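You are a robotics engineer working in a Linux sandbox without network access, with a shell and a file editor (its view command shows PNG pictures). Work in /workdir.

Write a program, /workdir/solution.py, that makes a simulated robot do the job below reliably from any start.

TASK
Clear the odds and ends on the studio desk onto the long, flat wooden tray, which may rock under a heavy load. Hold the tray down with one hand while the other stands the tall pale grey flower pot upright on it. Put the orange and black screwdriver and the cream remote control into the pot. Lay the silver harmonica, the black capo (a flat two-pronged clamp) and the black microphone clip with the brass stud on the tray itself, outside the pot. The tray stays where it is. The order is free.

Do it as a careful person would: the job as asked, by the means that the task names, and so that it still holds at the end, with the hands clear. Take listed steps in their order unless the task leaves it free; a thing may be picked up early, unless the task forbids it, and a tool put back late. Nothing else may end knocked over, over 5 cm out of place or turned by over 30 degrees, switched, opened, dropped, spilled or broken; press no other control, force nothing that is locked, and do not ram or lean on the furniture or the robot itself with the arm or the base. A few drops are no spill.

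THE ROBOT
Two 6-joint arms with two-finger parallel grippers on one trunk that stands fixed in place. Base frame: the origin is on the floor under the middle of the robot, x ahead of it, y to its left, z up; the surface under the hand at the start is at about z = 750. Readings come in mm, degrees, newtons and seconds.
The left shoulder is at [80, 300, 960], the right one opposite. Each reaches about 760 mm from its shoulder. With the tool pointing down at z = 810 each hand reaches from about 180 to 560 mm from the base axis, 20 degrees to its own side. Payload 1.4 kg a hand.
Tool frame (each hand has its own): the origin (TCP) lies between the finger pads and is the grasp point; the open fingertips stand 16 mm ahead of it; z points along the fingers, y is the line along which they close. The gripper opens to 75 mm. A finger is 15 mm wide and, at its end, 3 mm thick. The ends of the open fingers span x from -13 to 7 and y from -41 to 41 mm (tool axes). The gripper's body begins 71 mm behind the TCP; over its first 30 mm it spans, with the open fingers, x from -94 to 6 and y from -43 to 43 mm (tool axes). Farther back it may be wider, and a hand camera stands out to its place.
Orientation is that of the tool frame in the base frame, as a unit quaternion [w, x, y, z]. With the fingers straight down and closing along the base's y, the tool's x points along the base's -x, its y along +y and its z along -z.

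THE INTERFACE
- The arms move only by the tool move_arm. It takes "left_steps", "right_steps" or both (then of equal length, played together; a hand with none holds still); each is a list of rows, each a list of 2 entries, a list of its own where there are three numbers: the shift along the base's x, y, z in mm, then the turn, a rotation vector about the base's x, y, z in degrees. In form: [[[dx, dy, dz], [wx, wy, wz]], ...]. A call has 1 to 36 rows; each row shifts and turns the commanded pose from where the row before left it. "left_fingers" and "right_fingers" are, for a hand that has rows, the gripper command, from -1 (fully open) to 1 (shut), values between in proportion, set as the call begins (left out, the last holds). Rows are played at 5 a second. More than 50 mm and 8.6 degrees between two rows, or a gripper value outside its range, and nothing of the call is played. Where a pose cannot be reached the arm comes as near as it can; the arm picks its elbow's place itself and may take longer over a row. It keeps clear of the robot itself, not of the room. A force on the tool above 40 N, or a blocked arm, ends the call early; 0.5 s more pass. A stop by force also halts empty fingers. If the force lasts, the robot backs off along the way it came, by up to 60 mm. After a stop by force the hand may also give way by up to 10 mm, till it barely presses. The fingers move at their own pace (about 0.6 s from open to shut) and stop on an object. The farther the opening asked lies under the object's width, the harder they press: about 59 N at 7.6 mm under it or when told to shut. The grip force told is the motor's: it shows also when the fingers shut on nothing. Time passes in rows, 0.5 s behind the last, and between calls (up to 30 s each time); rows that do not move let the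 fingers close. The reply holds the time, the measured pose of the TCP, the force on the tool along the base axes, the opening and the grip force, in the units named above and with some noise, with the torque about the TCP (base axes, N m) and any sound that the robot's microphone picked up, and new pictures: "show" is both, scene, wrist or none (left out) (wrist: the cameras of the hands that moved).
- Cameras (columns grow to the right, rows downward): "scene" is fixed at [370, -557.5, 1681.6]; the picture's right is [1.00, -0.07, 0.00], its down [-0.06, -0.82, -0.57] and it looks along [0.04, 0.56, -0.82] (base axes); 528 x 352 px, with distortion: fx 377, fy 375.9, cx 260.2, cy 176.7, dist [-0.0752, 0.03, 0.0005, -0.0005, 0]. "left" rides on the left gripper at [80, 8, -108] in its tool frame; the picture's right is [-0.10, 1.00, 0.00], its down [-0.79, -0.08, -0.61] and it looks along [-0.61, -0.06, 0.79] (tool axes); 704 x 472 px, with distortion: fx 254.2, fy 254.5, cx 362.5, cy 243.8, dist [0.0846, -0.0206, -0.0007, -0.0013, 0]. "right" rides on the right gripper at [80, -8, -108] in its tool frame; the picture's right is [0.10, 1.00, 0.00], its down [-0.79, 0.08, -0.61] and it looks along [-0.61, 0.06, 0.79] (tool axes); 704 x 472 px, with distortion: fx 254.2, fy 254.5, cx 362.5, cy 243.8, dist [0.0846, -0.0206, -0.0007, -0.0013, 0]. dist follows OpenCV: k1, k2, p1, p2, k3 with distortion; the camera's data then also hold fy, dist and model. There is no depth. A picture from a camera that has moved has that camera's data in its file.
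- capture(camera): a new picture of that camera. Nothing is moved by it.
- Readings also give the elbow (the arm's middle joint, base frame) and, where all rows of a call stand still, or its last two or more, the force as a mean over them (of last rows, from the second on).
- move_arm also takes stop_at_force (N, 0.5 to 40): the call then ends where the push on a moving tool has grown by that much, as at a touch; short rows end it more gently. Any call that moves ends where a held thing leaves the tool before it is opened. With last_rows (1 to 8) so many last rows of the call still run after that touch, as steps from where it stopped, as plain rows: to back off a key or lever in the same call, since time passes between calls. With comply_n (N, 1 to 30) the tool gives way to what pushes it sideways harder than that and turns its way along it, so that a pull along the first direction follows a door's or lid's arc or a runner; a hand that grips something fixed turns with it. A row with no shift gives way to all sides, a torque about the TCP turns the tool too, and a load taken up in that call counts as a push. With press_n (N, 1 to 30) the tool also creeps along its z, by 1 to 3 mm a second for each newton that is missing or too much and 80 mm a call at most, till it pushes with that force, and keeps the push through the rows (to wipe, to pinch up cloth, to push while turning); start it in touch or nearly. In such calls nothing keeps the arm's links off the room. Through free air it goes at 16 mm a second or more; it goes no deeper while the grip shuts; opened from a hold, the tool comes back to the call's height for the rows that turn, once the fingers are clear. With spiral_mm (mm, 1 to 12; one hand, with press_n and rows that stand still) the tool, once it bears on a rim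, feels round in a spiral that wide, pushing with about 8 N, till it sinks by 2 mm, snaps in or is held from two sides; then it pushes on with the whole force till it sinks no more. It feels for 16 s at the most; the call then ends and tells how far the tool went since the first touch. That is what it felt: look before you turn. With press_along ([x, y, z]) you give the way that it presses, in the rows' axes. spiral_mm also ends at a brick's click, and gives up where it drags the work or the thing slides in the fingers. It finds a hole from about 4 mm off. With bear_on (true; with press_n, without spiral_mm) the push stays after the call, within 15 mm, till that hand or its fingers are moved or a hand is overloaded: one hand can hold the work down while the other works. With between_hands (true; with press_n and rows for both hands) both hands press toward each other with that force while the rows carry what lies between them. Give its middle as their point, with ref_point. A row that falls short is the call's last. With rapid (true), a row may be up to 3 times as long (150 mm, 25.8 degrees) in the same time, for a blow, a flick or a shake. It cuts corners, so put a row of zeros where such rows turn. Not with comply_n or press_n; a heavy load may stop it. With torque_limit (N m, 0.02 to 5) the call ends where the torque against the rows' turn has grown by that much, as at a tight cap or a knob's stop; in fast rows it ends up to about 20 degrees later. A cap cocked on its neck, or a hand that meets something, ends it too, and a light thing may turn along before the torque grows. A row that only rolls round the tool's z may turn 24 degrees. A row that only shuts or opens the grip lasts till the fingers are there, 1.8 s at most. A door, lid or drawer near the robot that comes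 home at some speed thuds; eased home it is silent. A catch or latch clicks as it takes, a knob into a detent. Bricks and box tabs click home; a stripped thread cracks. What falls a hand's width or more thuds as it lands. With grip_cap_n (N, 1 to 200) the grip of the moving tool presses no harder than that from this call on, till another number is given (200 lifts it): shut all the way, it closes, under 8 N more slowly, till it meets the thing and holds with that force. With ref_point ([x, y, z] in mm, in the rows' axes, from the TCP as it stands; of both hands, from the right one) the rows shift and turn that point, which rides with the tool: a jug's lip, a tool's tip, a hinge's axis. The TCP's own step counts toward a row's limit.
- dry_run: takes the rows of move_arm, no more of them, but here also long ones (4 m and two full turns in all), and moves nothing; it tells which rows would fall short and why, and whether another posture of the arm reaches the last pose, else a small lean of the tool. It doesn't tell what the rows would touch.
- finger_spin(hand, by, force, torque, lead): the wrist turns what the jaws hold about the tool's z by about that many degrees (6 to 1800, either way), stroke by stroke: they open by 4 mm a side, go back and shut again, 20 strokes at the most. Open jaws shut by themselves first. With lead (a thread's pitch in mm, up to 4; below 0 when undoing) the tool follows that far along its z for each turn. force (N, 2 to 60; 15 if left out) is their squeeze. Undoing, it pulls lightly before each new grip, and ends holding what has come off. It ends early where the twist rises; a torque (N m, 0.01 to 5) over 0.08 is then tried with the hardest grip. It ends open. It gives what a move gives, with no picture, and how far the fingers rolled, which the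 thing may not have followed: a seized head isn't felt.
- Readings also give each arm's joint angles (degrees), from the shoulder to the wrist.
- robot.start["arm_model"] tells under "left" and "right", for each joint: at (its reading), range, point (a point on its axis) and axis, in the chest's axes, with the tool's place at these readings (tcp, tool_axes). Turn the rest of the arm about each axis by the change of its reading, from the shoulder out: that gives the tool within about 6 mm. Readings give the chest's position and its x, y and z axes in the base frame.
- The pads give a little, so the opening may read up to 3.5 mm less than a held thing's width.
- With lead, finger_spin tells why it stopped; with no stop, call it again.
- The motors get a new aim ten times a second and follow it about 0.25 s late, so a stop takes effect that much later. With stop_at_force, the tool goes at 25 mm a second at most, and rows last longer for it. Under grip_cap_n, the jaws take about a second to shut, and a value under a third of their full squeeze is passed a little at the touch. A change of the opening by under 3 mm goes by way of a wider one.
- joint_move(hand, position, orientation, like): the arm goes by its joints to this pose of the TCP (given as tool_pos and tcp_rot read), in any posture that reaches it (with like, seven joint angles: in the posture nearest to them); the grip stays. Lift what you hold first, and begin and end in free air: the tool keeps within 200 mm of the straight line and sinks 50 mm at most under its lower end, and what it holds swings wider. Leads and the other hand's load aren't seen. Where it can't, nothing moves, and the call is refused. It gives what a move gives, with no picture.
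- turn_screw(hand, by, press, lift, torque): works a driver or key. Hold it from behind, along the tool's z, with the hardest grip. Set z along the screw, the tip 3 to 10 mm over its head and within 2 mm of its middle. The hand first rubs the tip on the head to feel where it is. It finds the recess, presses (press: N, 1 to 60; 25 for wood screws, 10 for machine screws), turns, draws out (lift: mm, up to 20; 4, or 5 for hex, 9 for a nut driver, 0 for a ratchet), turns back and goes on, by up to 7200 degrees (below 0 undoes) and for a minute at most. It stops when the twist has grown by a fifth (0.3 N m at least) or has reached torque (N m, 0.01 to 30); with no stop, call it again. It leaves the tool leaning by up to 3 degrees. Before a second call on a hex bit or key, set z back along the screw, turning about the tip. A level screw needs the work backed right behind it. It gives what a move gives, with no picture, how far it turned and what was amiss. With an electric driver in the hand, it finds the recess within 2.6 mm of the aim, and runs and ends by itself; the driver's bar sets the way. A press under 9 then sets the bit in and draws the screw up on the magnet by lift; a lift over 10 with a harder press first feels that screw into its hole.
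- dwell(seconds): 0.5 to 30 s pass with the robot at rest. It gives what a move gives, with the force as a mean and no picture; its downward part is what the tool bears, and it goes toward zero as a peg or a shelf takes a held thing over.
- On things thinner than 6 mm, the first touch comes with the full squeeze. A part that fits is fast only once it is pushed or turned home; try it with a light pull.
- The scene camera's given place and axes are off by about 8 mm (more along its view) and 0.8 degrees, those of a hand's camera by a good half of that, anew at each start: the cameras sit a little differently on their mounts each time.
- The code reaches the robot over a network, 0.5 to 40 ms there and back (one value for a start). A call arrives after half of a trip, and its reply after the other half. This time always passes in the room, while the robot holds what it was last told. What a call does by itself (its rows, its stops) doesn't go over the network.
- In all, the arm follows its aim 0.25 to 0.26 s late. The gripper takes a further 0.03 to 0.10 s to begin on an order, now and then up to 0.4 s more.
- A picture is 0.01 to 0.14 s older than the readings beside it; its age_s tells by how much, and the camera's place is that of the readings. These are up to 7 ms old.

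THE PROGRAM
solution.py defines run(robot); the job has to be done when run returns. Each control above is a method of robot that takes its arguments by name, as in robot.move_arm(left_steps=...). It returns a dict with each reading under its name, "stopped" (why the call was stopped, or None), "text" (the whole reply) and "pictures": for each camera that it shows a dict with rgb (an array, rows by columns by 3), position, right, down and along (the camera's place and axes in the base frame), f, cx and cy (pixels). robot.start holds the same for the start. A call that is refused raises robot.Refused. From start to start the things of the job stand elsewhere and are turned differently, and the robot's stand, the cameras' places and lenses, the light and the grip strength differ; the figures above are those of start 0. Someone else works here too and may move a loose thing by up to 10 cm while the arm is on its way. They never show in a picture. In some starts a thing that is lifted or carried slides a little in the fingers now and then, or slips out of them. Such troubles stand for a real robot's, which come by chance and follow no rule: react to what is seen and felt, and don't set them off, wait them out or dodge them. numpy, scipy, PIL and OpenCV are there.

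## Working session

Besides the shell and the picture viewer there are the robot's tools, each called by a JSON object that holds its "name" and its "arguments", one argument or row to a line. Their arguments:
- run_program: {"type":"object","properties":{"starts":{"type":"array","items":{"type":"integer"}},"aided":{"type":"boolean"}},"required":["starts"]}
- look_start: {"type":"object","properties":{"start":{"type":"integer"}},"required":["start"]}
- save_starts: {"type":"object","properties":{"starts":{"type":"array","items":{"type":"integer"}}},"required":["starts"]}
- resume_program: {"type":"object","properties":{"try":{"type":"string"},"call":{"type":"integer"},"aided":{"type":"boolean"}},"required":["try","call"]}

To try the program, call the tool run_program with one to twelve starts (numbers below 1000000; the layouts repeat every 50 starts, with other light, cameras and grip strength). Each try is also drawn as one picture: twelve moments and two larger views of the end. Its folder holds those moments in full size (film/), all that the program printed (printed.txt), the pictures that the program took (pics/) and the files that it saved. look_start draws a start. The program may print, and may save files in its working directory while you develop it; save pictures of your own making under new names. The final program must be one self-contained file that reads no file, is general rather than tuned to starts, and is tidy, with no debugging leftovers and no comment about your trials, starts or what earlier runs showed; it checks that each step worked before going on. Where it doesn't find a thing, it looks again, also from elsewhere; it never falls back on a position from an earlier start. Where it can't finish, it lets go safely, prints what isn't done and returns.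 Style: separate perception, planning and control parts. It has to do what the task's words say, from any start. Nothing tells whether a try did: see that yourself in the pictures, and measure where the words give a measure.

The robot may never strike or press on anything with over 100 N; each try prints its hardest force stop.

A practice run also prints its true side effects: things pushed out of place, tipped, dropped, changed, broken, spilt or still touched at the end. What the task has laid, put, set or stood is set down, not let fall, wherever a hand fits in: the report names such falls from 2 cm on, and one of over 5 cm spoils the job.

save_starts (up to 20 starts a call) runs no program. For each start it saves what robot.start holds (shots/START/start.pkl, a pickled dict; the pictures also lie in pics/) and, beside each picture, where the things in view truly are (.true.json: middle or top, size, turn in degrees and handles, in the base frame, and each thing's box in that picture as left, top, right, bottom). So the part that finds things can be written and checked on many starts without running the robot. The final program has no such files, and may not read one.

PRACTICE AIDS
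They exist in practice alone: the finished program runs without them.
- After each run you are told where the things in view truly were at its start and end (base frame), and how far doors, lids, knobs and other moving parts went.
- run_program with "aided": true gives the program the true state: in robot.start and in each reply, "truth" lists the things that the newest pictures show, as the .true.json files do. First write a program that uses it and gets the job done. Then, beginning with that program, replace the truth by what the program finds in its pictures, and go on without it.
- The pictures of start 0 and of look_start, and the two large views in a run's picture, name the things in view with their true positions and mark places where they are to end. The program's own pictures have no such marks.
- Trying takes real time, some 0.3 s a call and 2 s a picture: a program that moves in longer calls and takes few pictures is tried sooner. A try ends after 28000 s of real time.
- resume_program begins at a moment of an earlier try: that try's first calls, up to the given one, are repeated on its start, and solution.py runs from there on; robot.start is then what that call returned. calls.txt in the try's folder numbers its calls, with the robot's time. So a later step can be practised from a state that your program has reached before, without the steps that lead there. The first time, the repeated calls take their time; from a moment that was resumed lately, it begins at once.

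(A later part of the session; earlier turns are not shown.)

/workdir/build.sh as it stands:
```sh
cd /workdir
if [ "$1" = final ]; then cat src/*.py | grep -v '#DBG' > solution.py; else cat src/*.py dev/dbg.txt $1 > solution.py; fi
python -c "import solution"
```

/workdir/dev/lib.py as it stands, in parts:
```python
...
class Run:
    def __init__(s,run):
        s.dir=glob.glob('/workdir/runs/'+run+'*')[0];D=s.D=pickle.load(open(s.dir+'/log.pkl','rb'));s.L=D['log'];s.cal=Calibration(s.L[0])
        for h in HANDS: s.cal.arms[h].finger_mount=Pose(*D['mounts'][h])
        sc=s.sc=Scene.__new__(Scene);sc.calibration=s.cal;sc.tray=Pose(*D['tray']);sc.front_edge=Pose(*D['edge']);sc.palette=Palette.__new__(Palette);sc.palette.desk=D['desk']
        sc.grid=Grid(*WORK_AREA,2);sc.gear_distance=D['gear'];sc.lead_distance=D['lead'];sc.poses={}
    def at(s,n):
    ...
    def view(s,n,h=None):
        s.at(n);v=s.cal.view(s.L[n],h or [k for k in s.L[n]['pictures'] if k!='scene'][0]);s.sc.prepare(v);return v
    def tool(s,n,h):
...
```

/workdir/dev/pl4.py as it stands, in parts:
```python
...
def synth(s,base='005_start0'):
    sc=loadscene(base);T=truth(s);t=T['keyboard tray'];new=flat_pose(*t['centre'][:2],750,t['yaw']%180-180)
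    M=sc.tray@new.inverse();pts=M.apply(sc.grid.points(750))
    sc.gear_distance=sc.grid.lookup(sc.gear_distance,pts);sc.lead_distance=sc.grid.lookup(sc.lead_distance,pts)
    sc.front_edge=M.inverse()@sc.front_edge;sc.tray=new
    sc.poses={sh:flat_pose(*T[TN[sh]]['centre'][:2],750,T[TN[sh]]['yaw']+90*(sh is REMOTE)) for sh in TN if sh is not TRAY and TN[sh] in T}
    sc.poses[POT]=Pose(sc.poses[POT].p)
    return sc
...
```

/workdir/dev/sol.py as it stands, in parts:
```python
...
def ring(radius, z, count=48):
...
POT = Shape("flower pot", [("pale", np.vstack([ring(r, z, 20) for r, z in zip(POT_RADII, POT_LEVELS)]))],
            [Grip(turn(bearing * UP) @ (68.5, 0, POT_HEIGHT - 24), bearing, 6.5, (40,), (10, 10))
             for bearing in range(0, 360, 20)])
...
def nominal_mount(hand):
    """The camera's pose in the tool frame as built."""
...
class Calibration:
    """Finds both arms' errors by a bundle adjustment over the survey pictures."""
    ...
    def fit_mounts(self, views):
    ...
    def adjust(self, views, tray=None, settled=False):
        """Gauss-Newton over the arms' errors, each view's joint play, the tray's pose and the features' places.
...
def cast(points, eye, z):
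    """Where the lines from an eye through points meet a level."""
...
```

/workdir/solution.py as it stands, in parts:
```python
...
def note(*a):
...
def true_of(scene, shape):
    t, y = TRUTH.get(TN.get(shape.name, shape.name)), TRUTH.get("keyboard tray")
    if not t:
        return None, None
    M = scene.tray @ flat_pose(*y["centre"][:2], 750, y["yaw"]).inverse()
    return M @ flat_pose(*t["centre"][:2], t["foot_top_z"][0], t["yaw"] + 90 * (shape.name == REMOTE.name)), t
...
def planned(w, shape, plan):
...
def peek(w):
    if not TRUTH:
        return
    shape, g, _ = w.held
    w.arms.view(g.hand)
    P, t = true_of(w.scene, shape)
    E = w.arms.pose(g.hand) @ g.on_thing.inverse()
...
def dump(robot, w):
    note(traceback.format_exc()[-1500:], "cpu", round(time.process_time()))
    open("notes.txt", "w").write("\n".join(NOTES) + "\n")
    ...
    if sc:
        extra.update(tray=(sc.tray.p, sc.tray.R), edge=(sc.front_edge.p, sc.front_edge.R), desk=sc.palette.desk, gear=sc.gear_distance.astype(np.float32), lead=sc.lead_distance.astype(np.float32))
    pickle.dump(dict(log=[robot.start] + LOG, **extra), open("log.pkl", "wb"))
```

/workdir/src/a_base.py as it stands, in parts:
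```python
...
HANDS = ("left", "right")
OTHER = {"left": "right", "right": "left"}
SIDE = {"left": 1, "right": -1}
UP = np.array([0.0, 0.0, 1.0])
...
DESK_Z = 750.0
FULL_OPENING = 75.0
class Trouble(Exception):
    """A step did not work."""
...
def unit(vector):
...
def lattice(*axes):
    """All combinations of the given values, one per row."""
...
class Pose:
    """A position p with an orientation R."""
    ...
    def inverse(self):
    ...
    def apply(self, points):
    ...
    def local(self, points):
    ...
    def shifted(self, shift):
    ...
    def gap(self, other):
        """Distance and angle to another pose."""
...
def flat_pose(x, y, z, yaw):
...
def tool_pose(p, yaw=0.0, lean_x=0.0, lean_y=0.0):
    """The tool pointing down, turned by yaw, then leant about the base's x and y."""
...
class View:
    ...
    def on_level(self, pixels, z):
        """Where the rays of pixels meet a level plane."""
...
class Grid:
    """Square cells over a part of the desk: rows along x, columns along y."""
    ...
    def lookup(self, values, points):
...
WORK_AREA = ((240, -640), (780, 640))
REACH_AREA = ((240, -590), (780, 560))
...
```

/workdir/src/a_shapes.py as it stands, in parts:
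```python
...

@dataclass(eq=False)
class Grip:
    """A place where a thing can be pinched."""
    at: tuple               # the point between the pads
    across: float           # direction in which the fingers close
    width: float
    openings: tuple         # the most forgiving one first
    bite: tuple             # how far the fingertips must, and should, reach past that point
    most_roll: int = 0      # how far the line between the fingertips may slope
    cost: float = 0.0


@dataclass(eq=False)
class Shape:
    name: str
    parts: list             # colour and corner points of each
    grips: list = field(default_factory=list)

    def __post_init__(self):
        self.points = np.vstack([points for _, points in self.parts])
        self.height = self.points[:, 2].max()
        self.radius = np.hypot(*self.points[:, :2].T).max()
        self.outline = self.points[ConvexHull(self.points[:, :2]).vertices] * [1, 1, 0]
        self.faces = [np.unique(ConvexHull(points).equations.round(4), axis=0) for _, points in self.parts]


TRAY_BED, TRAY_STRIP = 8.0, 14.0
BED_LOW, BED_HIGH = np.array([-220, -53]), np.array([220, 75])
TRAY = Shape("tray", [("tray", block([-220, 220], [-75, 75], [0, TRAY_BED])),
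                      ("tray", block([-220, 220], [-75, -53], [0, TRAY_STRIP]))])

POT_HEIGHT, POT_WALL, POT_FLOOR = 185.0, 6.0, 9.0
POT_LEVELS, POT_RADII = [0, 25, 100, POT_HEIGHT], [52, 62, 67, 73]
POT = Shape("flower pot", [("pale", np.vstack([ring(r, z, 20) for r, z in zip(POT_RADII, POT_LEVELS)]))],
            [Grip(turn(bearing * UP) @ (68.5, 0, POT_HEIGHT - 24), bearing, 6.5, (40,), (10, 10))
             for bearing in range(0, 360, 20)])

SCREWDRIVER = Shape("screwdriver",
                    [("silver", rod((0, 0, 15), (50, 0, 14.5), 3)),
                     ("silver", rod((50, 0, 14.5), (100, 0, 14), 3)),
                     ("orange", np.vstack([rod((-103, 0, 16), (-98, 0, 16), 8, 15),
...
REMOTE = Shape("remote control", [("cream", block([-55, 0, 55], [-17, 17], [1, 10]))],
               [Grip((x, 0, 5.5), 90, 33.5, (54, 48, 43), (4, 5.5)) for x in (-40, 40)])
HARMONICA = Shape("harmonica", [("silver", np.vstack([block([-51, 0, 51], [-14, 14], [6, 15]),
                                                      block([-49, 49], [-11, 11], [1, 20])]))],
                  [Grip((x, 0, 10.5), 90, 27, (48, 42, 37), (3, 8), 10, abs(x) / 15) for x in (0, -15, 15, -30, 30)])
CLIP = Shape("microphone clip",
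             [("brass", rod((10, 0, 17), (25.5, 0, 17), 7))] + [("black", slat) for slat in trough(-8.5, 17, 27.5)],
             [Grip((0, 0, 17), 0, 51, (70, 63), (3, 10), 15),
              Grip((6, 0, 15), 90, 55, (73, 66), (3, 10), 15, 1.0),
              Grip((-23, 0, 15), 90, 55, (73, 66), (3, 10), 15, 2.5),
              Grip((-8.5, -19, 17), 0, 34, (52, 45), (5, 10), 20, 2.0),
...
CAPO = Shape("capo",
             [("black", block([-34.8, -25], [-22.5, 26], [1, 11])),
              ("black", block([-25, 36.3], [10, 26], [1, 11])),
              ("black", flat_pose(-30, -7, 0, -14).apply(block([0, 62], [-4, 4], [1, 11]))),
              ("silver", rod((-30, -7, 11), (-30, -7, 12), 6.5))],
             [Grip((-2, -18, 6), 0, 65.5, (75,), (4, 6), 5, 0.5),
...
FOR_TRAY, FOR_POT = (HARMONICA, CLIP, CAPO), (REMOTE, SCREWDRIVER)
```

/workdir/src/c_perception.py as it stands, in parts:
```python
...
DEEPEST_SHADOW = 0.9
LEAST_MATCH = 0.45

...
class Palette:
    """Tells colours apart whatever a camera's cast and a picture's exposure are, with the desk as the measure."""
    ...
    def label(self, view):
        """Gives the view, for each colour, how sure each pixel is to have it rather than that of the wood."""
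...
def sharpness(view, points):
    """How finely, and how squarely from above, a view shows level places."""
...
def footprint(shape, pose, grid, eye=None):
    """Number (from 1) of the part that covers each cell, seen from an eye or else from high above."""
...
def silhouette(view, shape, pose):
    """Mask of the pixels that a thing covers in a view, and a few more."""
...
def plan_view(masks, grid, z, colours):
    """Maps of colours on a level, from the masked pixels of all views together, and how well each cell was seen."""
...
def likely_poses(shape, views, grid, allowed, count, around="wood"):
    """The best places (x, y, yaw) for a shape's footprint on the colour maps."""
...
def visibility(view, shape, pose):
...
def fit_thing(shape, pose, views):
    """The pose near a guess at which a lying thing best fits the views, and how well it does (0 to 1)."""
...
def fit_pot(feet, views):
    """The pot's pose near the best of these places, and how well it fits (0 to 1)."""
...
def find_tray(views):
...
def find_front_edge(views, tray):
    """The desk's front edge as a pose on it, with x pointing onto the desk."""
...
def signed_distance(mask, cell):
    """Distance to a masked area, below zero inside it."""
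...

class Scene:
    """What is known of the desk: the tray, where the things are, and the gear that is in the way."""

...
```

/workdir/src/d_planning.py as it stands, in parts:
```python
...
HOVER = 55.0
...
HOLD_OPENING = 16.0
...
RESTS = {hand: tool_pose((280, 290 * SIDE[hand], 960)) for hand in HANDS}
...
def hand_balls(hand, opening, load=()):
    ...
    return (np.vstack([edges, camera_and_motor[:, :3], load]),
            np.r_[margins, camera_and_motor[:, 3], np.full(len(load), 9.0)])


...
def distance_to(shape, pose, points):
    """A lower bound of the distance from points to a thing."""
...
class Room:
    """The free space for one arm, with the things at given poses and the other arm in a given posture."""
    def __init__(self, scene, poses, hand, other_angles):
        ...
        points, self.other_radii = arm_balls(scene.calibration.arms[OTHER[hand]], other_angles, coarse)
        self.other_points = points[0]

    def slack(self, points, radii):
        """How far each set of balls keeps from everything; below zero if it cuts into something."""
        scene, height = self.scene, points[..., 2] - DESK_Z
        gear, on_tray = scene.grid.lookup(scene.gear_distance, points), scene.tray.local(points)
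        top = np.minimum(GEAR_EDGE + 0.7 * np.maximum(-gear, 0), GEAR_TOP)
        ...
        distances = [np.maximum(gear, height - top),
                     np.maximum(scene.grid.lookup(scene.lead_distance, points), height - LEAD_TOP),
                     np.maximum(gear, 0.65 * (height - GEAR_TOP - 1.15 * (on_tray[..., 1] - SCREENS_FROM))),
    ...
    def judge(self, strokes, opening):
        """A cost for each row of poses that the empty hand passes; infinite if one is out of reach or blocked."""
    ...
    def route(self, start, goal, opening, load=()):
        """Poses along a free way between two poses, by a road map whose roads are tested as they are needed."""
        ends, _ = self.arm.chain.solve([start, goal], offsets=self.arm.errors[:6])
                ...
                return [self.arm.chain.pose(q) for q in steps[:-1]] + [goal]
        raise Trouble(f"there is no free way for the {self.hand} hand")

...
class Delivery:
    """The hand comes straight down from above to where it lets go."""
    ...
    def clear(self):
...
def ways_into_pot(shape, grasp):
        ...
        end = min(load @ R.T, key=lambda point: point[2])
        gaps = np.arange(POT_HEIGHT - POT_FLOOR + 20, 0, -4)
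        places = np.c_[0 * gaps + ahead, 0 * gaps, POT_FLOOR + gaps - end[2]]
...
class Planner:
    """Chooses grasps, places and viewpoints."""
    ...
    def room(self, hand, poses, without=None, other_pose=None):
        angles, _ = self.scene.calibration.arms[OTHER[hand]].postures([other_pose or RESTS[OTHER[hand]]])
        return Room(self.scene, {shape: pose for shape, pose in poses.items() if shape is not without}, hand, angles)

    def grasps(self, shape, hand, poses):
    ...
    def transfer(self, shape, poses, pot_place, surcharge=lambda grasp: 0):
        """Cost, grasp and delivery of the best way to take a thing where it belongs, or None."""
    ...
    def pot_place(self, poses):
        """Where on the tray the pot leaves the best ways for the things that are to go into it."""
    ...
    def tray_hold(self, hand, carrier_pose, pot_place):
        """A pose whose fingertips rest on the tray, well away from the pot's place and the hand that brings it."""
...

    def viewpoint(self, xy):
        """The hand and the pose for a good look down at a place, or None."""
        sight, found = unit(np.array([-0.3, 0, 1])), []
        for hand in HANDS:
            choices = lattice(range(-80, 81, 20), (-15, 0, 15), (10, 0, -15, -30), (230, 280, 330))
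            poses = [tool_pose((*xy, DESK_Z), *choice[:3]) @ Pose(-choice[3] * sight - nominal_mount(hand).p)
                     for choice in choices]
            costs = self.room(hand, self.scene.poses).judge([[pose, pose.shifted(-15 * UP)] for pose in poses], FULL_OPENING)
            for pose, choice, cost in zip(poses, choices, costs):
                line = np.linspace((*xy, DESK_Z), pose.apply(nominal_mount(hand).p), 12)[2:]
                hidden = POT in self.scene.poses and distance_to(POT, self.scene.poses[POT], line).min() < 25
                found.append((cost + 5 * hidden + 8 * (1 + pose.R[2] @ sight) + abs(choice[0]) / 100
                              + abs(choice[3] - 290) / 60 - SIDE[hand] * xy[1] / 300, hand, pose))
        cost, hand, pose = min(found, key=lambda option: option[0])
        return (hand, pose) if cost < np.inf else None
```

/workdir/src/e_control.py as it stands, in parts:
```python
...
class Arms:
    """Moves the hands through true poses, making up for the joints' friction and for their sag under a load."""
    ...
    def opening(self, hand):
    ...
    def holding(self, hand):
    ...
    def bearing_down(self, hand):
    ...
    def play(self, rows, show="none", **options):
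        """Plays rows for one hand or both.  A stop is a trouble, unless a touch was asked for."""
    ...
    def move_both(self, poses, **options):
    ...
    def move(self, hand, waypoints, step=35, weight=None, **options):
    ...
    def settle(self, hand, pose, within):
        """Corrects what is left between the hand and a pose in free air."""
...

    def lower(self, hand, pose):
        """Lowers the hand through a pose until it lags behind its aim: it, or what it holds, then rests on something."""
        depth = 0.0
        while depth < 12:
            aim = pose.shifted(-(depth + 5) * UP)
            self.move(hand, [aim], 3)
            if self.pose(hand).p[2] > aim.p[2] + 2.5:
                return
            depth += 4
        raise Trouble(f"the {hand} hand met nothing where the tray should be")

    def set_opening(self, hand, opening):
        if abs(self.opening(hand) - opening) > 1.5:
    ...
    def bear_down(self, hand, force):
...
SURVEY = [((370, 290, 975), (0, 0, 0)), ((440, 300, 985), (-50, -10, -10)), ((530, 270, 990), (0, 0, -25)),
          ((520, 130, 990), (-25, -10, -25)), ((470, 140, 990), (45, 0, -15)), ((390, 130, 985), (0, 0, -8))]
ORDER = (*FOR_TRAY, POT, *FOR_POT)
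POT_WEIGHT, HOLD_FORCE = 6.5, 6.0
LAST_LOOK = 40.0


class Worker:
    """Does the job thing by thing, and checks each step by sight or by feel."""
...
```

```bash
cd /workdir && python - <<'E'
import re
s=open('src/d_planning.py').read()
s=s.replace("choices = lattice(range(-80, 81, 20), (-15, 0, 15), (10, 0, -15, -30), (230, 280, 330))","choices = lattice(range(-120, 121, 20), (-15, 0, 15), (10, 0, -15, -30), (230, 280, 330, 370))")
open('src/d_planning.py','w').write(s)
E
cd dev && cat > pl7.py <<'E'
from pl4 import *
for s in map(int,sys.argv[1:]):
    sc=synth(s);pl=Planner(sc)
    for along in (30,110,-50):
        place=sc.tray.apply([along,13,8]);sc.poses[POT]=Pose(place);t=time.time()
        h,P=pl.viewpoint(place[:2]);c=P.apply(nominal_mount(h).p)
        fl=place+ring(44,9);x=cast(fl,c,place[2]+185)
        print(s,place,h,P.p,P.R[:,2],'cam',c-place,'floor seen',(np.hypot(*(x-place)[:,:2].T)<67).mean(),round(time.time()-t,1))
E
python pl7.py 0 4 11 3 2
```

```text
0 [413. -40. 758.] right [406.41 -77.87 994.94] [ 0.    0.26 -0.97] cam [-53.16  -2.79 358.15] floor seen 1.0 0.4
0 [ 413. -120.  758.] right [ 406.41 -157.87  994.94] [ 0.    0.26 -0.97] cam [-53.16  -2.79 358.15] floor seen 1.0 0.3
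0 [413.  40. 758.] left [406.41  77.87 994.94] [ 0.   -0.26 -0.97] cam [-53.16   2.79 358.15] floor seen 1.0 0.3
4 [513.  10. 758.] left [458.37  46.92 948.08] [ 0.26 -0.26 -0.93] cam [-129.46   -0.07  295.55] floor seen 0.22916666666666666 0.3
4 [513. -70. 758.] right [ 458.37 -106.92  948.08] [ 0.26  0.26 -0.93] cam [-129.46    0.07  295.55] floor seen 0.22916666666666666 0.3
4 [513.  90. 758.] left [458.37 126.92 948.08] [ 0.26 -0.26 -0.93] cam [-129.46   -0.07  295.55] floor seen 0.22916666666666666 0.3
11 [513. -40. 758.] right [458.37 -76.92 948.08] [ 0.26  0.26 -0.93] cam [-129.46    0.07  295.55] floor seen 0.22916666666666666 0.3
11 [ 513. -120.  758.] right [446.15 -83.58 985.96] [ 0.26 -0.26 -0.93] cam [-76.39  -9.86 353.9 ] floor seen 1.0 0.3
11 [513.  40. 758.] left [458.37  76.92 948.08] [ 0.26 -0.26 -0.93] cam [-129.46   -0.07  295.55] floor seen 0.22916666666666666 0.3
3 [463. -40. 758.] right [456.41 -77.87 994.94] [ 0.    0.26 -0.97] cam [-53.16  -2.79 358.15] floor seen 1.0 0.3
3 [ 463. -120.  758.] right [ 456.41 -157.87  994.94] [ 0.    0.26 -0.97] cam [-53.16  -2.79 358.15] floor seen 1.0 0.3
3 [463.  40. 758.] left [465.98  77.25 995.11] [ 0.   -0.26 -0.97] cam [-18.46  -9.41 361.42] floor seen 1.0 0.3
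2 [413.  10. 758.] left [406.41  47.87 994.94] [ 0.   -0.26 -0.97] cam [-53.16   2.79 358.15] floor seen 1.0 0.4
2 [413. -70. 758.] right [ 406.41 -107.87  994.94] [ 0.    0.26 -0.97] cam [-53.16  -2.79 358.15] floor seen 1.0 0.3
2 [413.  90. 758.] left [406.41 127.87 994.94] [ 0.   -0.26 -0.97] cam [-53.16   2.79 358.15] floor seen 1.0 0.3
```

```bash
cd /workdir && python - <<'E'
s=open('src/d_planning.py').read()
i=s.index("    def viewpoint(self, xy):")
s=s[:i]+'''    def viewpoint(self, xy):
        """The hand and the pose for a good look down at a place, or None."""
        place, found = np.r_[xy, DESK_Z], []
        choices = lattice(range(-100, 101, 20), (-15, 0, 15), (5, -5, -15, -30), (230, 280, 330, 370), (-0.3, -0.45))
        sights = unit(np.outer(choices[:, 4], [1, 0, 0]) + UP) * choices[:, 3:4]
        for hand in HANDS:
            mount = nominal_mount(hand).p
            poses = [tool_pose(place, *choice[:3]) @ Pose(-sight - mount) for choice, sight in zip(choices, sights)]
            eyes = np.array([pose.apply(mount) for pose in poses])
            costs = self.room(hand, self.scene.poses).judge([[pose, pose.shifted(-15 * UP)] for pose in poses], FULL_OPENING)
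            costs += (8 * (1 - unit(eyes - place)[:, 2]) + abs(choices[:, 0]) / 100 + abs(choices[:, 3] - 290) / 60
                      - 4 * choices[:, 4] - SIDE[hand] * xy[1] / 300)
            if POT in self.scene.poses:
                lines = np.linspace(place + ring(40, 20, 8), eyes[:, None], 24)
                costs += 8 * (distance_to(POT, self.scene.poses[POT], lines).min(0) < 3).mean(1)
            found.append((costs.min(), hand, poses[costs.argmin()]))
        cost, hand, pose = min(found, key=lambda option: option[0])
        return (hand, pose) if cost < np.inf else None
'''
open('src/d_planning.py','w').write(s)
E
cd dev; python pl7.py 0 4 11 3 2
```

```text
0 [413. -40. 758.] right [427.97 -77.86 994.57] [-0.09  0.26 -0.96] cam [-21.38  -3.27 361.37] floor seen 1.0 0.4
0 [ 413. -120.  758.] right [ 419.18 -161.7   994.33] [-0.09  0.26 -0.96] cam [-49.83 -26.52 357.67] floor seen 1.0 0.3
0 [413.  40. 758.] left [384.9   77.71 993.44] [ 0.09 -0.26 -0.96] cam [-84.54   2.06 352.21] floor seen 1.0 0.3
4 [513.  10. 758.] left [494.43  47.21 994.43] [ 0.09 -0.26 -0.96] cam [-50.12  -9.74 358.46] floor seen 1.0 0.3
4 [513. -70. 758.] right [ 484.9  -107.71  993.44] [ 0.09  0.26 -0.96] cam [-84.54  -2.06 352.21] floor seen 1.0 0.3
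4 [513.  90. 758.] left [484.9  127.71 993.44] [ 0.09 -0.26 -0.96] cam [-84.54   2.06 352.21] floor seen 1.0 0.3
11 [513. -40. 758.] right [484.9  -77.71 993.44] [ 0.09  0.26 -0.96] cam [-84.54  -2.06 352.21] floor seen 1.0 0.3
11 [ 513. -120.  758.] right [ 484.9  -157.71  993.44] [ 0.09  0.26 -0.96] cam [-84.54  -2.06 352.21] floor seen 1.0 0.3
11 [513.  40. 758.] left [484.9   77.71 993.44] [ 0.09 -0.26 -0.96] cam [-84.54   2.06 352.21] floor seen 1.0 0.3
3 [463. -40. 758.] right [434.9  -77.71 993.44] [ 0.09  0.26 -0.96] cam [-84.54  -2.06 352.21] floor seen 1.0 0.3
3 [ 463. -120.  758.] right [ 434.9  -157.71  993.44] [ 0.09  0.26 -0.96] cam [-84.54  -2.06 352.21] floor seen 1.0 0.3
3 [463.  40. 758.] left [434.9   77.71 993.44] [ 0.09 -0.26 -0.96] cam [-84.54   2.06 352.21] floor seen 1.0 0.3
2 [413.  10. 758.] right [437.51 -27.14 993.91] [-0.09  0.26 -0.96] cam [ 13.33   9.32 361.64] floor seen 1.0 0.4
2 [413. -70. 758.] right [ 419.18 -111.7   994.33] [-0.09  0.26 -0.96] cam [-49.83 -26.52 357.67] floor seen 1.0 0.3
2 [413.  90. 758.] left [384.9  127.71 993.44] [ 0.09 -0.26 -0.96] cam [-84.54   2.06 352.21] floor seen 1.0 0.3
```

```bash
cd /workdir && cp -r src dev/src_012 && python - <<'E'
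s=open('src/c_perception.py').read()
i=s.index("class Scene:")
s=s[:i]+'''def around(place):
    """The area in which a thing may be that was moved from a place, or fell there."""
    return place[:2] - 170, place[:2] + 170


class Scene:
    """What is known of the desk: the tray, where the things are, and the gear that is in the way."""

    def __init__(self, calibration, views):
        self.calibration, self.survey, self.close_ups = calibration, views, []
        calibration.fit_mounts(views)
        calibration.adjust(views)
        self.palette = Palette(views)
        for view in views:
            self.palette.label(view)
            view.features = None
        self.tray = calibration.adjust(views, find_tray(views))
        self.front_edge = find_front_edge(views, self.tray)
        self.grid = Grid(*WORK_AREA, 2)
        self.poses = {}         # where each thing is thought to be
        self.lost = set()       # things that have not been seen there
        self.in_pot = set()     # things that left the fingers over the pot
        self.overview, self.sightings, self.gear = views, [], None
        self.take_in(views)

    def take_in(self, views):
        """Finds all things anew in views of the whole desk."""
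        self.overview, self.sightings, self.gear = views, [], None
        for shape in (POT, SCREWDRIVER, REMOTE, HARMONICA, CAPO, CLIP):
            if shape not in self.in_pot:
                self.find(shape, views)

    def level_at(self, xy):
        on_tray = (abs(self.tray.local([*xy, DESK_Z])[:2]) < BED_HIGH).all()
        return DESK_Z + TRAY_BED * on_tray

    def on_tray(self, shape):
        """Whether all that a thing rests on is over the tray."""
        points = self.tray.local(self.poses[shape].apply(ring(POT_RADII[0] - 5, 0) if shape is POT else shape.points))
        return ((points[:, :2] > (BED_LOW if shape is POT else -BED_HIGH)) & (points[:, :2] < BED_HIGH)).all()

    def learn_from(self, view):
        """Makes the arms' models right for the posture in which a close view was taken."""
        self.close_ups = self.close_ups[-7:] + [view]
        self.calibration.adjust(self.survey + self.close_ups, self.tray, settled=True)

    def prepare(self, views):
        """Gives each view its colours, and marks the pixels that show the desk."""
        for view in views:
            if view.colours is None:
                self.palette.label(view)
            rows, columns = view.clear.shape
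            pixels = lattice(np.arange(1.5, rows, 4), np.arange(1.5, columns, 4))[:, ::-1]
            depth = self.front_edge.local(view.on_level(pixels, DESK_Z))[:, 0].reshape(len(range(2, rows, 4)), -1)
            view.of_desk = view.clear * (cv2.resize(depth, (columns, rows)) > 2)
            if POT in self.poses:
                view.of_desk *= 1 - silhouette(view, POT, self.poses[POT])

    def fit_in_place(self, shape, views):
        known = self.poses[shape]
        if shape is POT:
            feet = Grid(known.p[:2] - 24, known.p[:2] + 25, 3).points(self.level_at(known.p[:2]))
            return fit_pot(feet.reshape(-1, 3), views)
        return fit_thing(shape, known, views)

    def fit_within(self, shape, views, area):
        grid = Grid(*np.clip(area, *REACH_AREA), 5 if shape is POT else 2)
        allowed = self.front_edge.local(grid.points(DESK_Z))[..., 0] > 2
        if shape is POT:
            return fit_pot(grid.points(DESK_Z + TRAY_BED / 2)[allowed], views)
        for other in self.poses.keys() - self.lost - {shape}:
            allowed &= footprint(other, self.poses[other], grid) == 0
        fits = [fit_thing(shape, flat_pose(x, y, self.level_at((x, y)), yaw), views)
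                for x, y, yaw in likely_poses(shape, views, grid, allowed, 4)]
        fits = [fit for fit in fits if grid.lookup(allowed, fit[0].p)]
        note("   fits", [(p.p[:2].round(), round(p.yaw), round(float(q), 2)) for p, q in fits])  #DBG
        return max(fits, key=lambda fit: fit[1], default=(Pose(), 0))

    def accept(self, shape, pose, match):
        seen(self, shape, pose, match)  #DBG
        if match < LEAST_MATCH:
            self.lost.add(shape)
            return False
        self.poses[shape] = pose
        self.lost.discard(shape)
        self.in_pot.discard(shape)
        if not self.on_tray(shape) and all(pose.gap(former)[0] > 10 for _, former in self.sightings):
            self.sightings.append((shape, pose))
            self.gear = None
        return True

    def check(self, shape, views):
        """Whether the views show a thing about where it is thought to be; its pose is then brought up to date."""
        self.prepare(views)
        return self.accept(shape, *self.fit_in_place(shape, views))

    def find(self, shape, views, area=REACH_AREA):
        """Whether the views show a thing anywhere in an area; its pose is then brought up to date."""
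        self.prepare(views)
        return self.accept(shape, *self.fit_within(shape, views, area))

    def follow(self, views):
        """Follows each thing that the views happen to show well away from its place; returns those things."""
        self.prepare(views)
        moved = set()
        for shape in self.poses.keys() - self.lost:
            known = self.poses[shape]
            if shape is POT or any(visibility(v, shape, known) > 0.9 and sharpness(v, known.p) > 0.7 for v in views):
                pose, match = self.fit_in_place(shape, views)
                if match < LEAST_MATCH:
                    pose, match = self.fit_within(shape, views, around(known.p))
                note("   follow", shape.name, round(known.gap(pose)[0]), f"q{match:.2f}")  #DBG
                if match > SURE_MATCH and known.gap(pose)[0] > 18:
                    self.accept(shape, pose, match)
                    moved.add(shape)
        return moved

    def expect(self, shape, pose):
        """Takes a thing that left the fingers at this pose to be right under it, until it is seen."""
        self.poses[shape] = flat_pose(*pose.p[:2], self.level_at(pose.p[:2]), pose.yaw * (shape is not POT))
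        self.lost.add(shape)
        if shape in FOR_POT and self.poses[shape].gap(self.poses[POT])[0] < POT_RADII[-1] + 30:
            self.in_pot.add(shape)

    def shows_in_pot(self, shape, view):
        """Whether a view from above shows a thing inside the pot."""
        self.prepare([view])
        return True

    def gear_distances(self):
        """Maps of the distance to the gear and to the leads: all that is not bare desk, the tray or one of the things."""
        if self.gear is None:
            masks = {view: view.of_desk.copy() for view in self.overview}
            for (view, mask), sighting in itertools.product(masks.items(), self.sightings):
                mask *= 1 - silhouette(view, *sighting)
            maps, seen = plan_view(masks, self.grid, DESK_Z + 2, ["desk", "tray"])
            by_tray = signed_distance(footprint(TRAY, self.tray, self.grid) > 0, self.grid.cell) < 8
            taken = maps["desk"] + np.where(by_tray, 1, 0.25) * maps["tray"] < 0.3
            taken = taken[tuple(ndimage.distance_transform_edt(seen < 0.02, return_distances=False, return_indices=True))]
            taken &= self.front_edge.local(self.grid.points(DESK_Z))[..., 0] > 8
            for sighting in self.sightings:
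                taken &= signed_distance(footprint(*sighting, self.grid) > 0, self.grid.cell) > 3
            pieces, _ = ndimage.label(taken, np.ones((3, 3)))
            bulky, slim = ndimage.binary_opening(taken, np.ones((5, 5))), taken & (np.bincount(pieces.ravel())[pieces] > 25)
            self.gear = signed_distance(bulky, self.grid.cell), signed_distance(slim, self.grid.cell)
        return self.gear
'''
s=s.replace("LEAST_MATCH = 0.45","LEAST_MATCH, SURE_MATCH = 0.45, 0.55")
open('src/c_perception.py','w').write(s)

s=open('src/a_shapes.py').read()
s=s.replace('''
SCREWDRIVER = Shape(''','''# The space over the pot that the screwdriver's handle may stand in.
POT_CROWN = Shape("crown", [("orange", np.vstack([ring(75, POT_HEIGHT, 12), ring(90, POT_HEIGHT + 55, 12)]))])

SCREWDRIVER = Shape(''')
open('src/a_shapes.py','w').write(s)

s=open('src/d_planning.py').read()
s=s.replace('''        self.other_points = points[0]
''','''        self.other_points = points[0]
        self.gear, self.leads = scene.gear_distances()
''')
s=s.replace("scene.gear_distance,","self.gear,").replace("scene.lead_distance,","self.leads,")
s=s.replace("np.full(len(load), 9.0)])","8 + 0.05 * np.linalg.norm(load, axis=1)])")
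s=s.replace("gaps = np.arange(POT_HEIGHT - POT_FLOOR + 20, 0, -4)","gaps = np.arange(POT_HEIGHT - POT_FLOOR + 36, 0, -4)")
s=s.replace('''        return Room(self.scene, {shape: pose for shape, pose in poses.items() if shape is not without}, hand, angles)
''','''        poses = {shape: pose for shape, pose in poses.items() if shape is not without}
        if POT in poses and SCREWDRIVER in self.scene.in_pot:
            poses[POT_CROWN] = poses[POT]
        return Room(self.scene, poses, hand, angles)
''')
s=s.replace("(230, 280, 330, 370)","(230, 280, 330, 370, 410)")
open('src/d_planning.py','w').write(s)

s=open('src/e_control.py').read()
i=s.index("    def lower(self"); j=s.index("    def set_opening")
s=s[:i]+'''    def lower(self, hand, pose):
        """Lowers the hand through a pose until it lags behind its aim: it, or what it holds, then rests on something."""
        self.move(hand, [pose], 1 if self.weight[hand] else 3, weight=0)
        for depth in range(0, 21, 4):
            if self.pose(hand).p[2] > pose.p[2] - depth + (3 if depth else 5):
                return
            self.play({hand: [[[0, 0, -2], [0, 0, 0]]] * 2})
        raise Trouble(f"the {hand} hand met nothing where it should have come to rest")

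'''+s[j:]
i=s.index("class Worker:")
s=s[:i]+'''@dataclass
class Load:
    """A thing in a hand, and the pose that it was taken from."""
    shape: Shape
    grasp: Grasp
    origin: Pose


class Worker:
    """Does the job thing by thing, and checks each step by sight or by feel."""

    def __init__(self, robot):
        self.mishaps = (Trouble, robot.Refused)
        self.calibration = Calibration(robot.start)
        self.arms = Arms(robot, self.calibration)
        self.scene = self.planner = self.pot_place = self.load = None
        self.finished = set()
        self.failed_grasps = []

    # ---- getting about

    def travel(self, hand, goal, step=35, **options):
        load = self.load
        points = load.grasp.on_thing.local(load.shape.points) if load and load.grasp.hand == hand else ()
        room = self.planner.room(hand, self.scene.poses, other_pose=self.arms.pose(OTHER[hand]))
        for _ in range(3):
            route = room.route(self.arms.pose(hand), goal, self.arms.opening(hand), points)
            if route:
                return self.arms.move(hand, route, step, **options)
            note("NO ROUTE")  #DBG
            self.arms.move(hand, [self.arms.pose(hand).shifted(30 * UP)], 8)
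        raise Trouble(f"there is no free way for the {hand} hand")

    def park(self, hand):
        if self.arms.pose(hand).gap(RESTS[hand])[0] > 25:
            self.travel(hand, RESTS[hand])
        self.arms.set_opening(hand, FULL_OPENING)

    def clear_hands(self):
        for hand in HANDS:
            pose = self.arms.pose(hand)
            if pose.p[2] < DESK_Z + HOVER:
                self.arms.settle(hand, pose.shifted(HOVER * UP), 15)
        for hand in HANDS:
            self.park(hand)

    # ---- looking

    def glance(self):
        return [self.arms.view(hand) for hand in HANDS]

    def overview(self):
        """Views of the whole desk, from well above all that stands on it."""
        views = self.glance()
        for i, (place, angles) in enumerate(SURVEY):
            mirrored = np.multiply(SURVEY[-i], [(1, -1, 1), (-1, -1, 1)])
            self.arms.move_both({"left": tool_pose(place, *angles), "right": tool_pose(mirrored[0], *mirrored[1])},
                                show="wrist")
            views += self.glance()
        self.arms.move_both(RESTS, show="wrist")
        return views + self.glance()

    def survey(self):
        self.scene = Scene(self.calibration, self.overview())
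        self.planner = Planner(self.scene)
        self.locate(POT)
        self.scene.follow(self.glance())
        for shape in self.scene.lost.copy():
            self.search(shape)
        self.pot_place = self.planner.pot_place({shape: pose for shape, pose in self.scene.poses.items()
                                                 if shape not in FOR_TRAY})

    def look_at(self, xy):
        """Views of a place: one, or none if no hand gets there."""
        viewpoint = self.planner.viewpoint(xy)
        if not viewpoint:
            return []
        hand, pose = viewpoint
        self.park(OTHER[hand])
        self.travel(hand, pose)
        self.arms.set_opening(hand, FULL_OPENING)
        return [self.arms.view(hand)]

    def search(self, shape):
        """Looks for a thing round its last place, then all over the desk; tells whether it was found."""
        note("search", shape.name)  #DBG
        scene = self.scene
        if shape is POT:
            self.clear_hands()
            if POT not in scene.poses or not scene.find(POT, self.glance(), around(scene.poses[POT].p)):
                scene.take_in(self.overview())
            return POT not in scene.lost
        tours = [scene.poses[shape].p[:2] + NEAR_TOUR] if shape in scene.poses else []
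        for tour in tours + [scene.tray.p[:2] + DESK_TOUR]:
            views = []
            for xy in tour:
                views += self.look_at(xy)
                if views and scene.find(shape, views, around(xy)):
                    return True
        return False

    def locate(self, shape):
        if shape in self.scene.lost and not self.search(shape):
            raise Trouble(f"the {shape.name} is nowhere to be seen")

    def still_there(self, shape, view):
        """Whether a view shows a thing and its neighbours where they were; if not, the scene is put right."""
        before = self.scene.poses[shape]
        moved = self.scene.follow([view])
        if not self.scene.check(shape, [view]):
            self.scene.find(shape, [view], around(before.p))
            return False
        return not moved and max(before.gap(self.scene.poses[shape])) < 7

    def confirm_on_tray(self, shape, views):
        self.finished.discard(shape)
        self.scene.check(shape, views)
        self.locate(shape)
        if not self.scene.on_tray(shape):
            raise Trouble(f"the {shape.name} is not wholly on the tray")
        self.finished.add(shape)

    def seen_in_pot(self, shape):
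        if any(self.scene.shows_in_pot(shape, view) for view in self.look_at(self.scene.poses[POT].p[:2])):
            self.finished.add(shape)
        return shape in self.finished

    # ---- handling one thing

    def approach(self, shape):
        """Brings an open hand over a thing, following it if it has been moved; returns the plan for it."""
        def surcharge(grasp):
            return sum(1 + (failed.hand == grasp.hand) for failed in self.failed_grasps if failed.grip is grasp.grip)

        for _ in range(5):
            self.locate(shape)
            plan = self.planner.transfer(shape, self.scene.poses, self.pot_place, surcharge)
            planned(self, shape, plan)  #DBG
            if not plan:
                self.scene.lost.add(shape)
                raise Trouble(f"no hand can take the {shape.name} from where it seems to be")
            _, grasp, delivery = plan
            self.park(OTHER[grasp.hand])
            self.arms.set_opening(grasp.hand, grasp.opening)
            self.travel(grasp.hand, grasp.pose(self.scene.poses[shape], HOVER), show="wrist")
            view = self.arms.view(grasp.hand)
            self.scene.learn_from(view)
            if self.still_there(shape, view):
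                return grasp, delivery
        raise Trouble(f"the {shape.name} does not stay in one place")

    def grip(self, shape, grasp):
        arms, hand = self.arms, grasp.hand
        arms.move(hand, [grasp.pose(self.scene.poses[shape], LAST_LOOK)], 8, show="wrist")
        if not self.still_there(shape, arms.view(hand)):
            raise Trouble(f"something was moved as the hand reached for the {shape.name}")
        pose = self.scene.poses[shape]
        arms.move(hand, [grasp.pose(pose, 26)], 6)
        arms.move(hand, [grasp.pose(pose, 12)], 5)
        arms.move(hand, [grasp.pose(pose, -1)], 4)
        self.failed_grasps.append(grasp)
        if arms.pose(hand).p[2] > grasp.pose(pose).p[2] + 6.5:
            raise Trouble(f"the fingers did not get down beside the {shape.name}")
        arms.set_opening(hand, 0)
        width = arms.opening(hand)
        if not arms.holding(hand) or abs(width - grasp.grip.width) > 5:
            arms.set_opening(hand, grasp.opening)
            raise Trouble(f"the fingers closed to {width:.0f} mm on the {shape.name}, not to {grasp.grip.width:.0f}")
        self.failed_grasps.pop()
        self.load = Load(shape, grasp, self.scene.poses.pop(shape))

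    def check_grip(self):
        if not self.arms.holding(self.load.grasp.hand):
            raise Trouble(f"the {self.load.shape.name} slipped out of the fingers")

    def carry(self, delivery):
        arms, grasp, heavy = self.arms, self.load.grasp, self.load.shape is POT
        if heavy:
            arms.load_centre[grasp.hand] = grasp.on_thing.local(0.45 * POT_HEIGHT * UP)
            arms.move(grasp.hand, [arms.pose(grasp.hand)] * 5, weight=POT_WEIGHT)
        arms.move(grasp.hand, [grasp.pose(self.load.origin, LIFT)], 7)
        self.check_grip()
        peek(self)  #DBG
        self.travel(grasp.hand, delivery.above, 10 if heavy else 35)
        arms.settle(grasp.hand, delivery.above, 8)
        self.check_grip()

    def give_up_load(self):
        load, self.load = self.load, None
        self.scene.expect(load.shape, self.arms.pose(load.grasp.hand) @ load.grasp.on_thing.inverse())

    def let_go(self, delivery):
        grasp = self.load.grasp
        self.check_grip()
        peek(self)  #DBG
        self.give_up_load()
        self.arms.set_opening(grasp.hand, grasp.release_opening)
        self.arms.move(grasp.hand, [delivery.clear], 10)

    def set_down(self, delivery):
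        hand = self.load.grasp.hand
        self.arms.move(hand, [delivery.release.shifted(15 * UP)], 6)
        self.arms.lower(hand, delivery.release)
        self.let_go(delivery)

    def hold_tray(self, hand, carrier_pose):
        pose = self.planner.tray_hold(hand, carrier_pose, self.pot_place)
        self.arms.set_opening(hand, HOLD_OPENING)
        self.travel(hand, pose.shifted(HOVER * UP))
        self.arms.move(hand, [pose.shifted(12 * UP)], 8)
        self.arms.lower(hand, pose)
        if self.arms.pose(hand).p[2] > pose.p[2] + 8:
            raise Trouble("something lies where the tray is to be held")
        self.arms.bear_down(hand, HOLD_FORCE)

    # ---- the steps of the job

    def lay_on_tray(self, shape):
        grasp, delivery = self.approach(shape)
        self.grip(shape, grasp)
        self.carry(delivery)
        self.set_down(delivery)
        self.confirm_on_tray(shape, [self.arms.view(grasp.hand)])

    def stand_pot_on_tray(self):
        self.pot_place = self.planner.pot_place(self.scene.poses)
        grasp, delivery = self.approach(POT)
        helper = OTHER[grasp.hand]
        self.hold_tray(helper, delivery.release)
        self.grip(POT, grasp)
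        self.carry(delivery)
        if not self.arms.bearing_down(helper):
            self.arms.bear_down(helper, HOLD_FORCE)
        self.set_down(delivery)
        close_up = self.arms.view(grasp.hand)
        self.clear_hands()
        self.confirm_on_tray(POT, [close_up] + self.glance())

    def put_in_pot(self, shape):
        if shape in self.scene.in_pot and self.seen_in_pot(shape):
            return
        self.pot_place = np.r_[self.scene.poses[POT].p[:2], DESK_Z + TRAY_BED]
        grasp, delivery = self.approach(shape)
        self.grip(shape, grasp)
        self.carry(delivery)
        self.scene.follow([self.arms.view(OTHER[grasp.hand])])
        if np.linalg.norm(self.scene.poses[POT].p - self.pot_place) > 15:
            raise Trouble("the flower pot has been moved")
        self.arms.move(grasp.hand, [delivery.release.shifted(min(50, delivery.rise) * UP)], 12)
        self.arms.move(grasp.hand, [delivery.release], 5, stop_at_force=6)
        self.let_go(delivery)
        if not self.seen_in_pot(shape):
            raise Trouble(f"the {shape.name} is not to be seen in the pot")

    def clear_away(self, shape):
        self.locate(POT)
        self.scene.follow(self.glance())
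        if shape in FOR_TRAY:
            self.lay_on_tray(shape)
        elif shape is POT:
            self.stand_pot_on_tray()
        elif POT in self.finished:
            self.put_in_pot(shape)

    def review(self):
        """Looks whether all that was put on the tray is still there."""
        laid = [shape for shape in FOR_TRAY if shape in self.finished]
        views = self.look_at(np.mean([self.scene.poses[shape].p[:2] for shape in laid], 0)) if laid else []
        self.clear_hands()
        views += self.glance()
        if POT in self.scene.follow(views) and not self.scene.on_tray(POT):
            self.finished.discard(POT)
        for shape in laid:
            self.confirm_on_tray(shape, views)

    # ---- when something goes wrong

    def attempt(self, step, *arguments):
        """Runs a step and tells whether it went through."""
        try:
            step(*arguments)
        except self.mishaps as trouble:
            print(f"Trouble: {trouble}.")
            note("TROUBLE", trouble)  #DBG
            return False
        return True

    def unload(self):
        """Puts what a hand holds back where it came from, or notes where it has fallen."""
        grasp = self.load.grasp
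        if self.arms.holding(grasp.hand):
            back = Delivery(grasp.pose(self.load.origin), LIFT, 0)
            self.travel(grasp.hand, back.above, 12)
            self.set_down(back)
        else:
            self.give_up_load()
            self.arms.move(grasp.hand, [self.arms.pose(grasp.hand).shifted(40 * UP)], 10)

    def recover(self):
        """Empties the hands and takes them away; tells whether it is safe to go on."""
        for _ in range(3):
            if self.load:
                self.attempt(self.unload)
        return not self.load and self.attempt(self.clear_hands) and self.attempt(self.locate, POT)

    def work(self):
        if not (self.attempt(self.survey) or self.attempt(self.survey)):
            return
        for _ in range(ROUNDS):
            for shape, _ in itertools.product(ORDER, range(TRIES)):
                if shape not in self.finished and not self.attempt(self.clear_away, shape) and not self.recover():
                    return
            if self.attempt(self.review) and self.finished == set(ORDER):
                break
        self.attempt(self.clear_hands)


def run(robot):
    worker = Worker(robot)
    worker.work()
    undone = [shape.name for shape in ORDER if shape not in worker.finished]
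    print("Not done: " + ", ".join(undone) + "." if undone else "Everything is on the tray.")
'''
s=s.replace("LAST_LOOK = 40.0","""LAST_LOOK, LIFT = 40.0, 47.0
ROUNDS, TRIES = 2, 4""").replace("ORDER = (*FOR_TRAY","""# Places to look at for a missing thing: from its last place, and from the tray's middle.
NEAR_TOUR = [(0, 0), (0, 90), (0, -90)]
DESK_TOUR = [(-20, 300), (120, 250), (120, 50), (-20, 100), (-20, -130), (130, -170), (-20, -330)]
ORDER = (*FOR_TRAY""")
open('src/e_control.py','w').write(s)
s=open('src/d_planning.py').read()
s=s.replace('''        raise Trouble(f"there is no free way for the {self.hand} hand")''','''        return None''')
s=s.replace('''"""Poses along a free way between two poses, by a road map whose roads are tested as they are needed."""''','''"""Poses along a free way between two poses, or None; by a road map whose roads are tested as they are needed."""''')
open('src/d_planning.py','w').write(s)

s=open('dev/dbg.txt').read()
s=s.replace("shape, g, _ = w.held","shape, g = w.load.shape, w.load.grasp")
s=s.replace("gear=sc.gear_distance.astype(np.float32), lead=sc.lead_distance.astype(np.float32)","gear=sc.gear_distances()[0].astype(np.float32), lead=sc.gear_distances()[1].astype(np.float32)")
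s+='''
_work = Worker.work
def work(self):
    try:
        _work(self)
    finally:
        dump(self.arms.robot, self)
Worker.work = work
'''
open('dev/dbg.txt','w').write(s)
s=open('dev/lib.py').read()
s=s.replace("sc.gear_distance=D['gear'];sc.lead_distance=D['lead'];sc.poses={}","sc.gear=D['gear'],D['lead'];sc.poses={};sc.lost=set();sc.in_pot=set();sc.sightings=[]").replace("s.sc.prepare(v)","s.sc.prepare([v])")
open('dev/lib.py','w').write(s)
s=open('dev/pl4.py').read()
s=s.replace("sc.gear_distance=sc.grid.lookup(sc.gear_distance,pts);sc.lead_distance=sc.grid.lookup(sc.lead_distance,pts)","sc.gear=sc.grid.lookup(sc.gear_distance,pts),sc.grid.lookup(sc.lead_distance,pts);sc.in_pot=set();sc.lost=set()")
open('dev/pl4.py','w').write(s)
E
sh build.sh; cat dev/pl1.py
```

```text
from lib import *
def loadscene(run):
    sc=pickle.load(open(glob.glob('/workdir/runs/'+run+'*')[0]+'/scene.pkl','rb'));N={s.name:s for s in TN}
    sc.poses={N[s.name]:p for s,p in sc.poses.items()};return sc
def desc(sc,sh,plan):
    if not plan: return f'{sh.name}: NONE'
    c,g,d=plan;P=g.pose(sc.poses[sh]);E=d.release@g.on_thing.inverse()
    s=f'{sh.name[:8]:8} c{c:.1f} (g{g.cost:.1f} d{d.cost:.1f}) {g.hand[0]} grip{sh.grips.index(g.grip)} op{g.opening:.0f} z{P.R[:,2]} x{P.R[:,0]} -> {sc.tray.local(E.p).round()}'
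    if sh in FOR_POT: s+=f' gap {E.apply(sh.points)[:,2].min()-sc.poses[POT].p[2]-POT_FLOOR:.0f} z{d.release.R[:,2]}'
    return s
G,W=cache(grasps_on),cache(ways_into_pot)
def planall(sc,verbose=True):
    pl=Planner(sc);pl.grasps_on,pl.ways_into_pot=G,W
    if not verbose: sol.note=lambda *a:None
    place=pl.pot_place({s:p for s,p in sc.poses.items() if s not in FOR_TRAY})
    for sh in FOR_TRAY+(POT,)+FOR_POT:
        t0=time.time()
        if sh not in sc.poses: continue
        if sh is POT: place=pl.pot_place(sc.poses)
        plan=pl.transfer(sh,sc.poses,place);t1=time.time()
        s=desc(sc,sh,plan)
        if plan:
            c,g,d=plan;room=pl.room(g.hand,sc.poses)
            try:
                r1=room.route(RESTS[g.hand],g.pose(sc.poses[sh],HOVER),g.opening)
                if sh is POT:
                    H=pl.tray_hold(HANDS[g.hand=='left'],d.release,place);s+=f' hold {sc.tray.local(H.p).round()}'
                r2=pl.room(g.hand,sc.poses,without=sh).route(g.pose(sc.poses[sh],HOVER),d.above,g.grip.width,g.on_thing.local(sh.points))
                E=d.release@g.on_thing.inverse()
                if sh in FOR_POT: del sc.poses[sh]
                else: sc.poses[sh]=E if sh is not POT else Pose(E.p)
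                r3=pl.room(g.hand,sc.poses).route(d.release.shifted(max(d.rise,HOVER)*UP),RESTS[g.hand],g.release_opening)
                s+=f' routes {len(r1)} {len(r2)} {len(r3)}'
            except Trouble as e: s+=' !! '+str(e)
        if verbose or not plan or '!!' in s or plan[0]>11: print(' ',s,f't{t1-t0:.1f}+{time.time()-t1:.1f}')
def why(room,P,opening,load=()):
    a,r=room.arm.postures([P])
    if not r[0]: return 'unreach '+str(a[0].round())
    s=room.slack_in(a,opening,load)[0];D,pts=room.dbg;D=D[:,0];i,j=np.unravel_index(D.argmin(),D.shape)
    names=['gear','lead','screen','strip','trayedge']+[x.name for x in room.poses]+['ball']*50
    return f'{s:.1f} {names[i]} {D[i,j]:.1f} tool{P.local(pts[0,j]).round()}'
if __name__=='__main__':
  for run in sys.argv[1:]:
    print(run);planall(loadscene(run))
```

```bash
cd /workdir && python - <<'E'
s=open('src/c_perception.py').read()
s=s.replace('''        self.overview, self.sightings, self.gear = views, [], None
        for shape in (POT, SCREWDRIVER, REMOTE, HARMONICA, CAPO, CLIP):
            if shape not in self.in_pot:
                self.find(shape, views)
''','''        found = [shape for shape in (POT, SCREWDRIVER, REMOTE, HARMONICA, CAPO, CLIP)
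                 if shape not in self.in_pot and self.find(shape, views)]
        self.overview, self.sightings, self.gear = views, [(shape, self.poses[shape]) for shape in found], None
''')
open('src/c_perception.py','w').write(s)
E
sh build.sh
```

```text
(no output)
```

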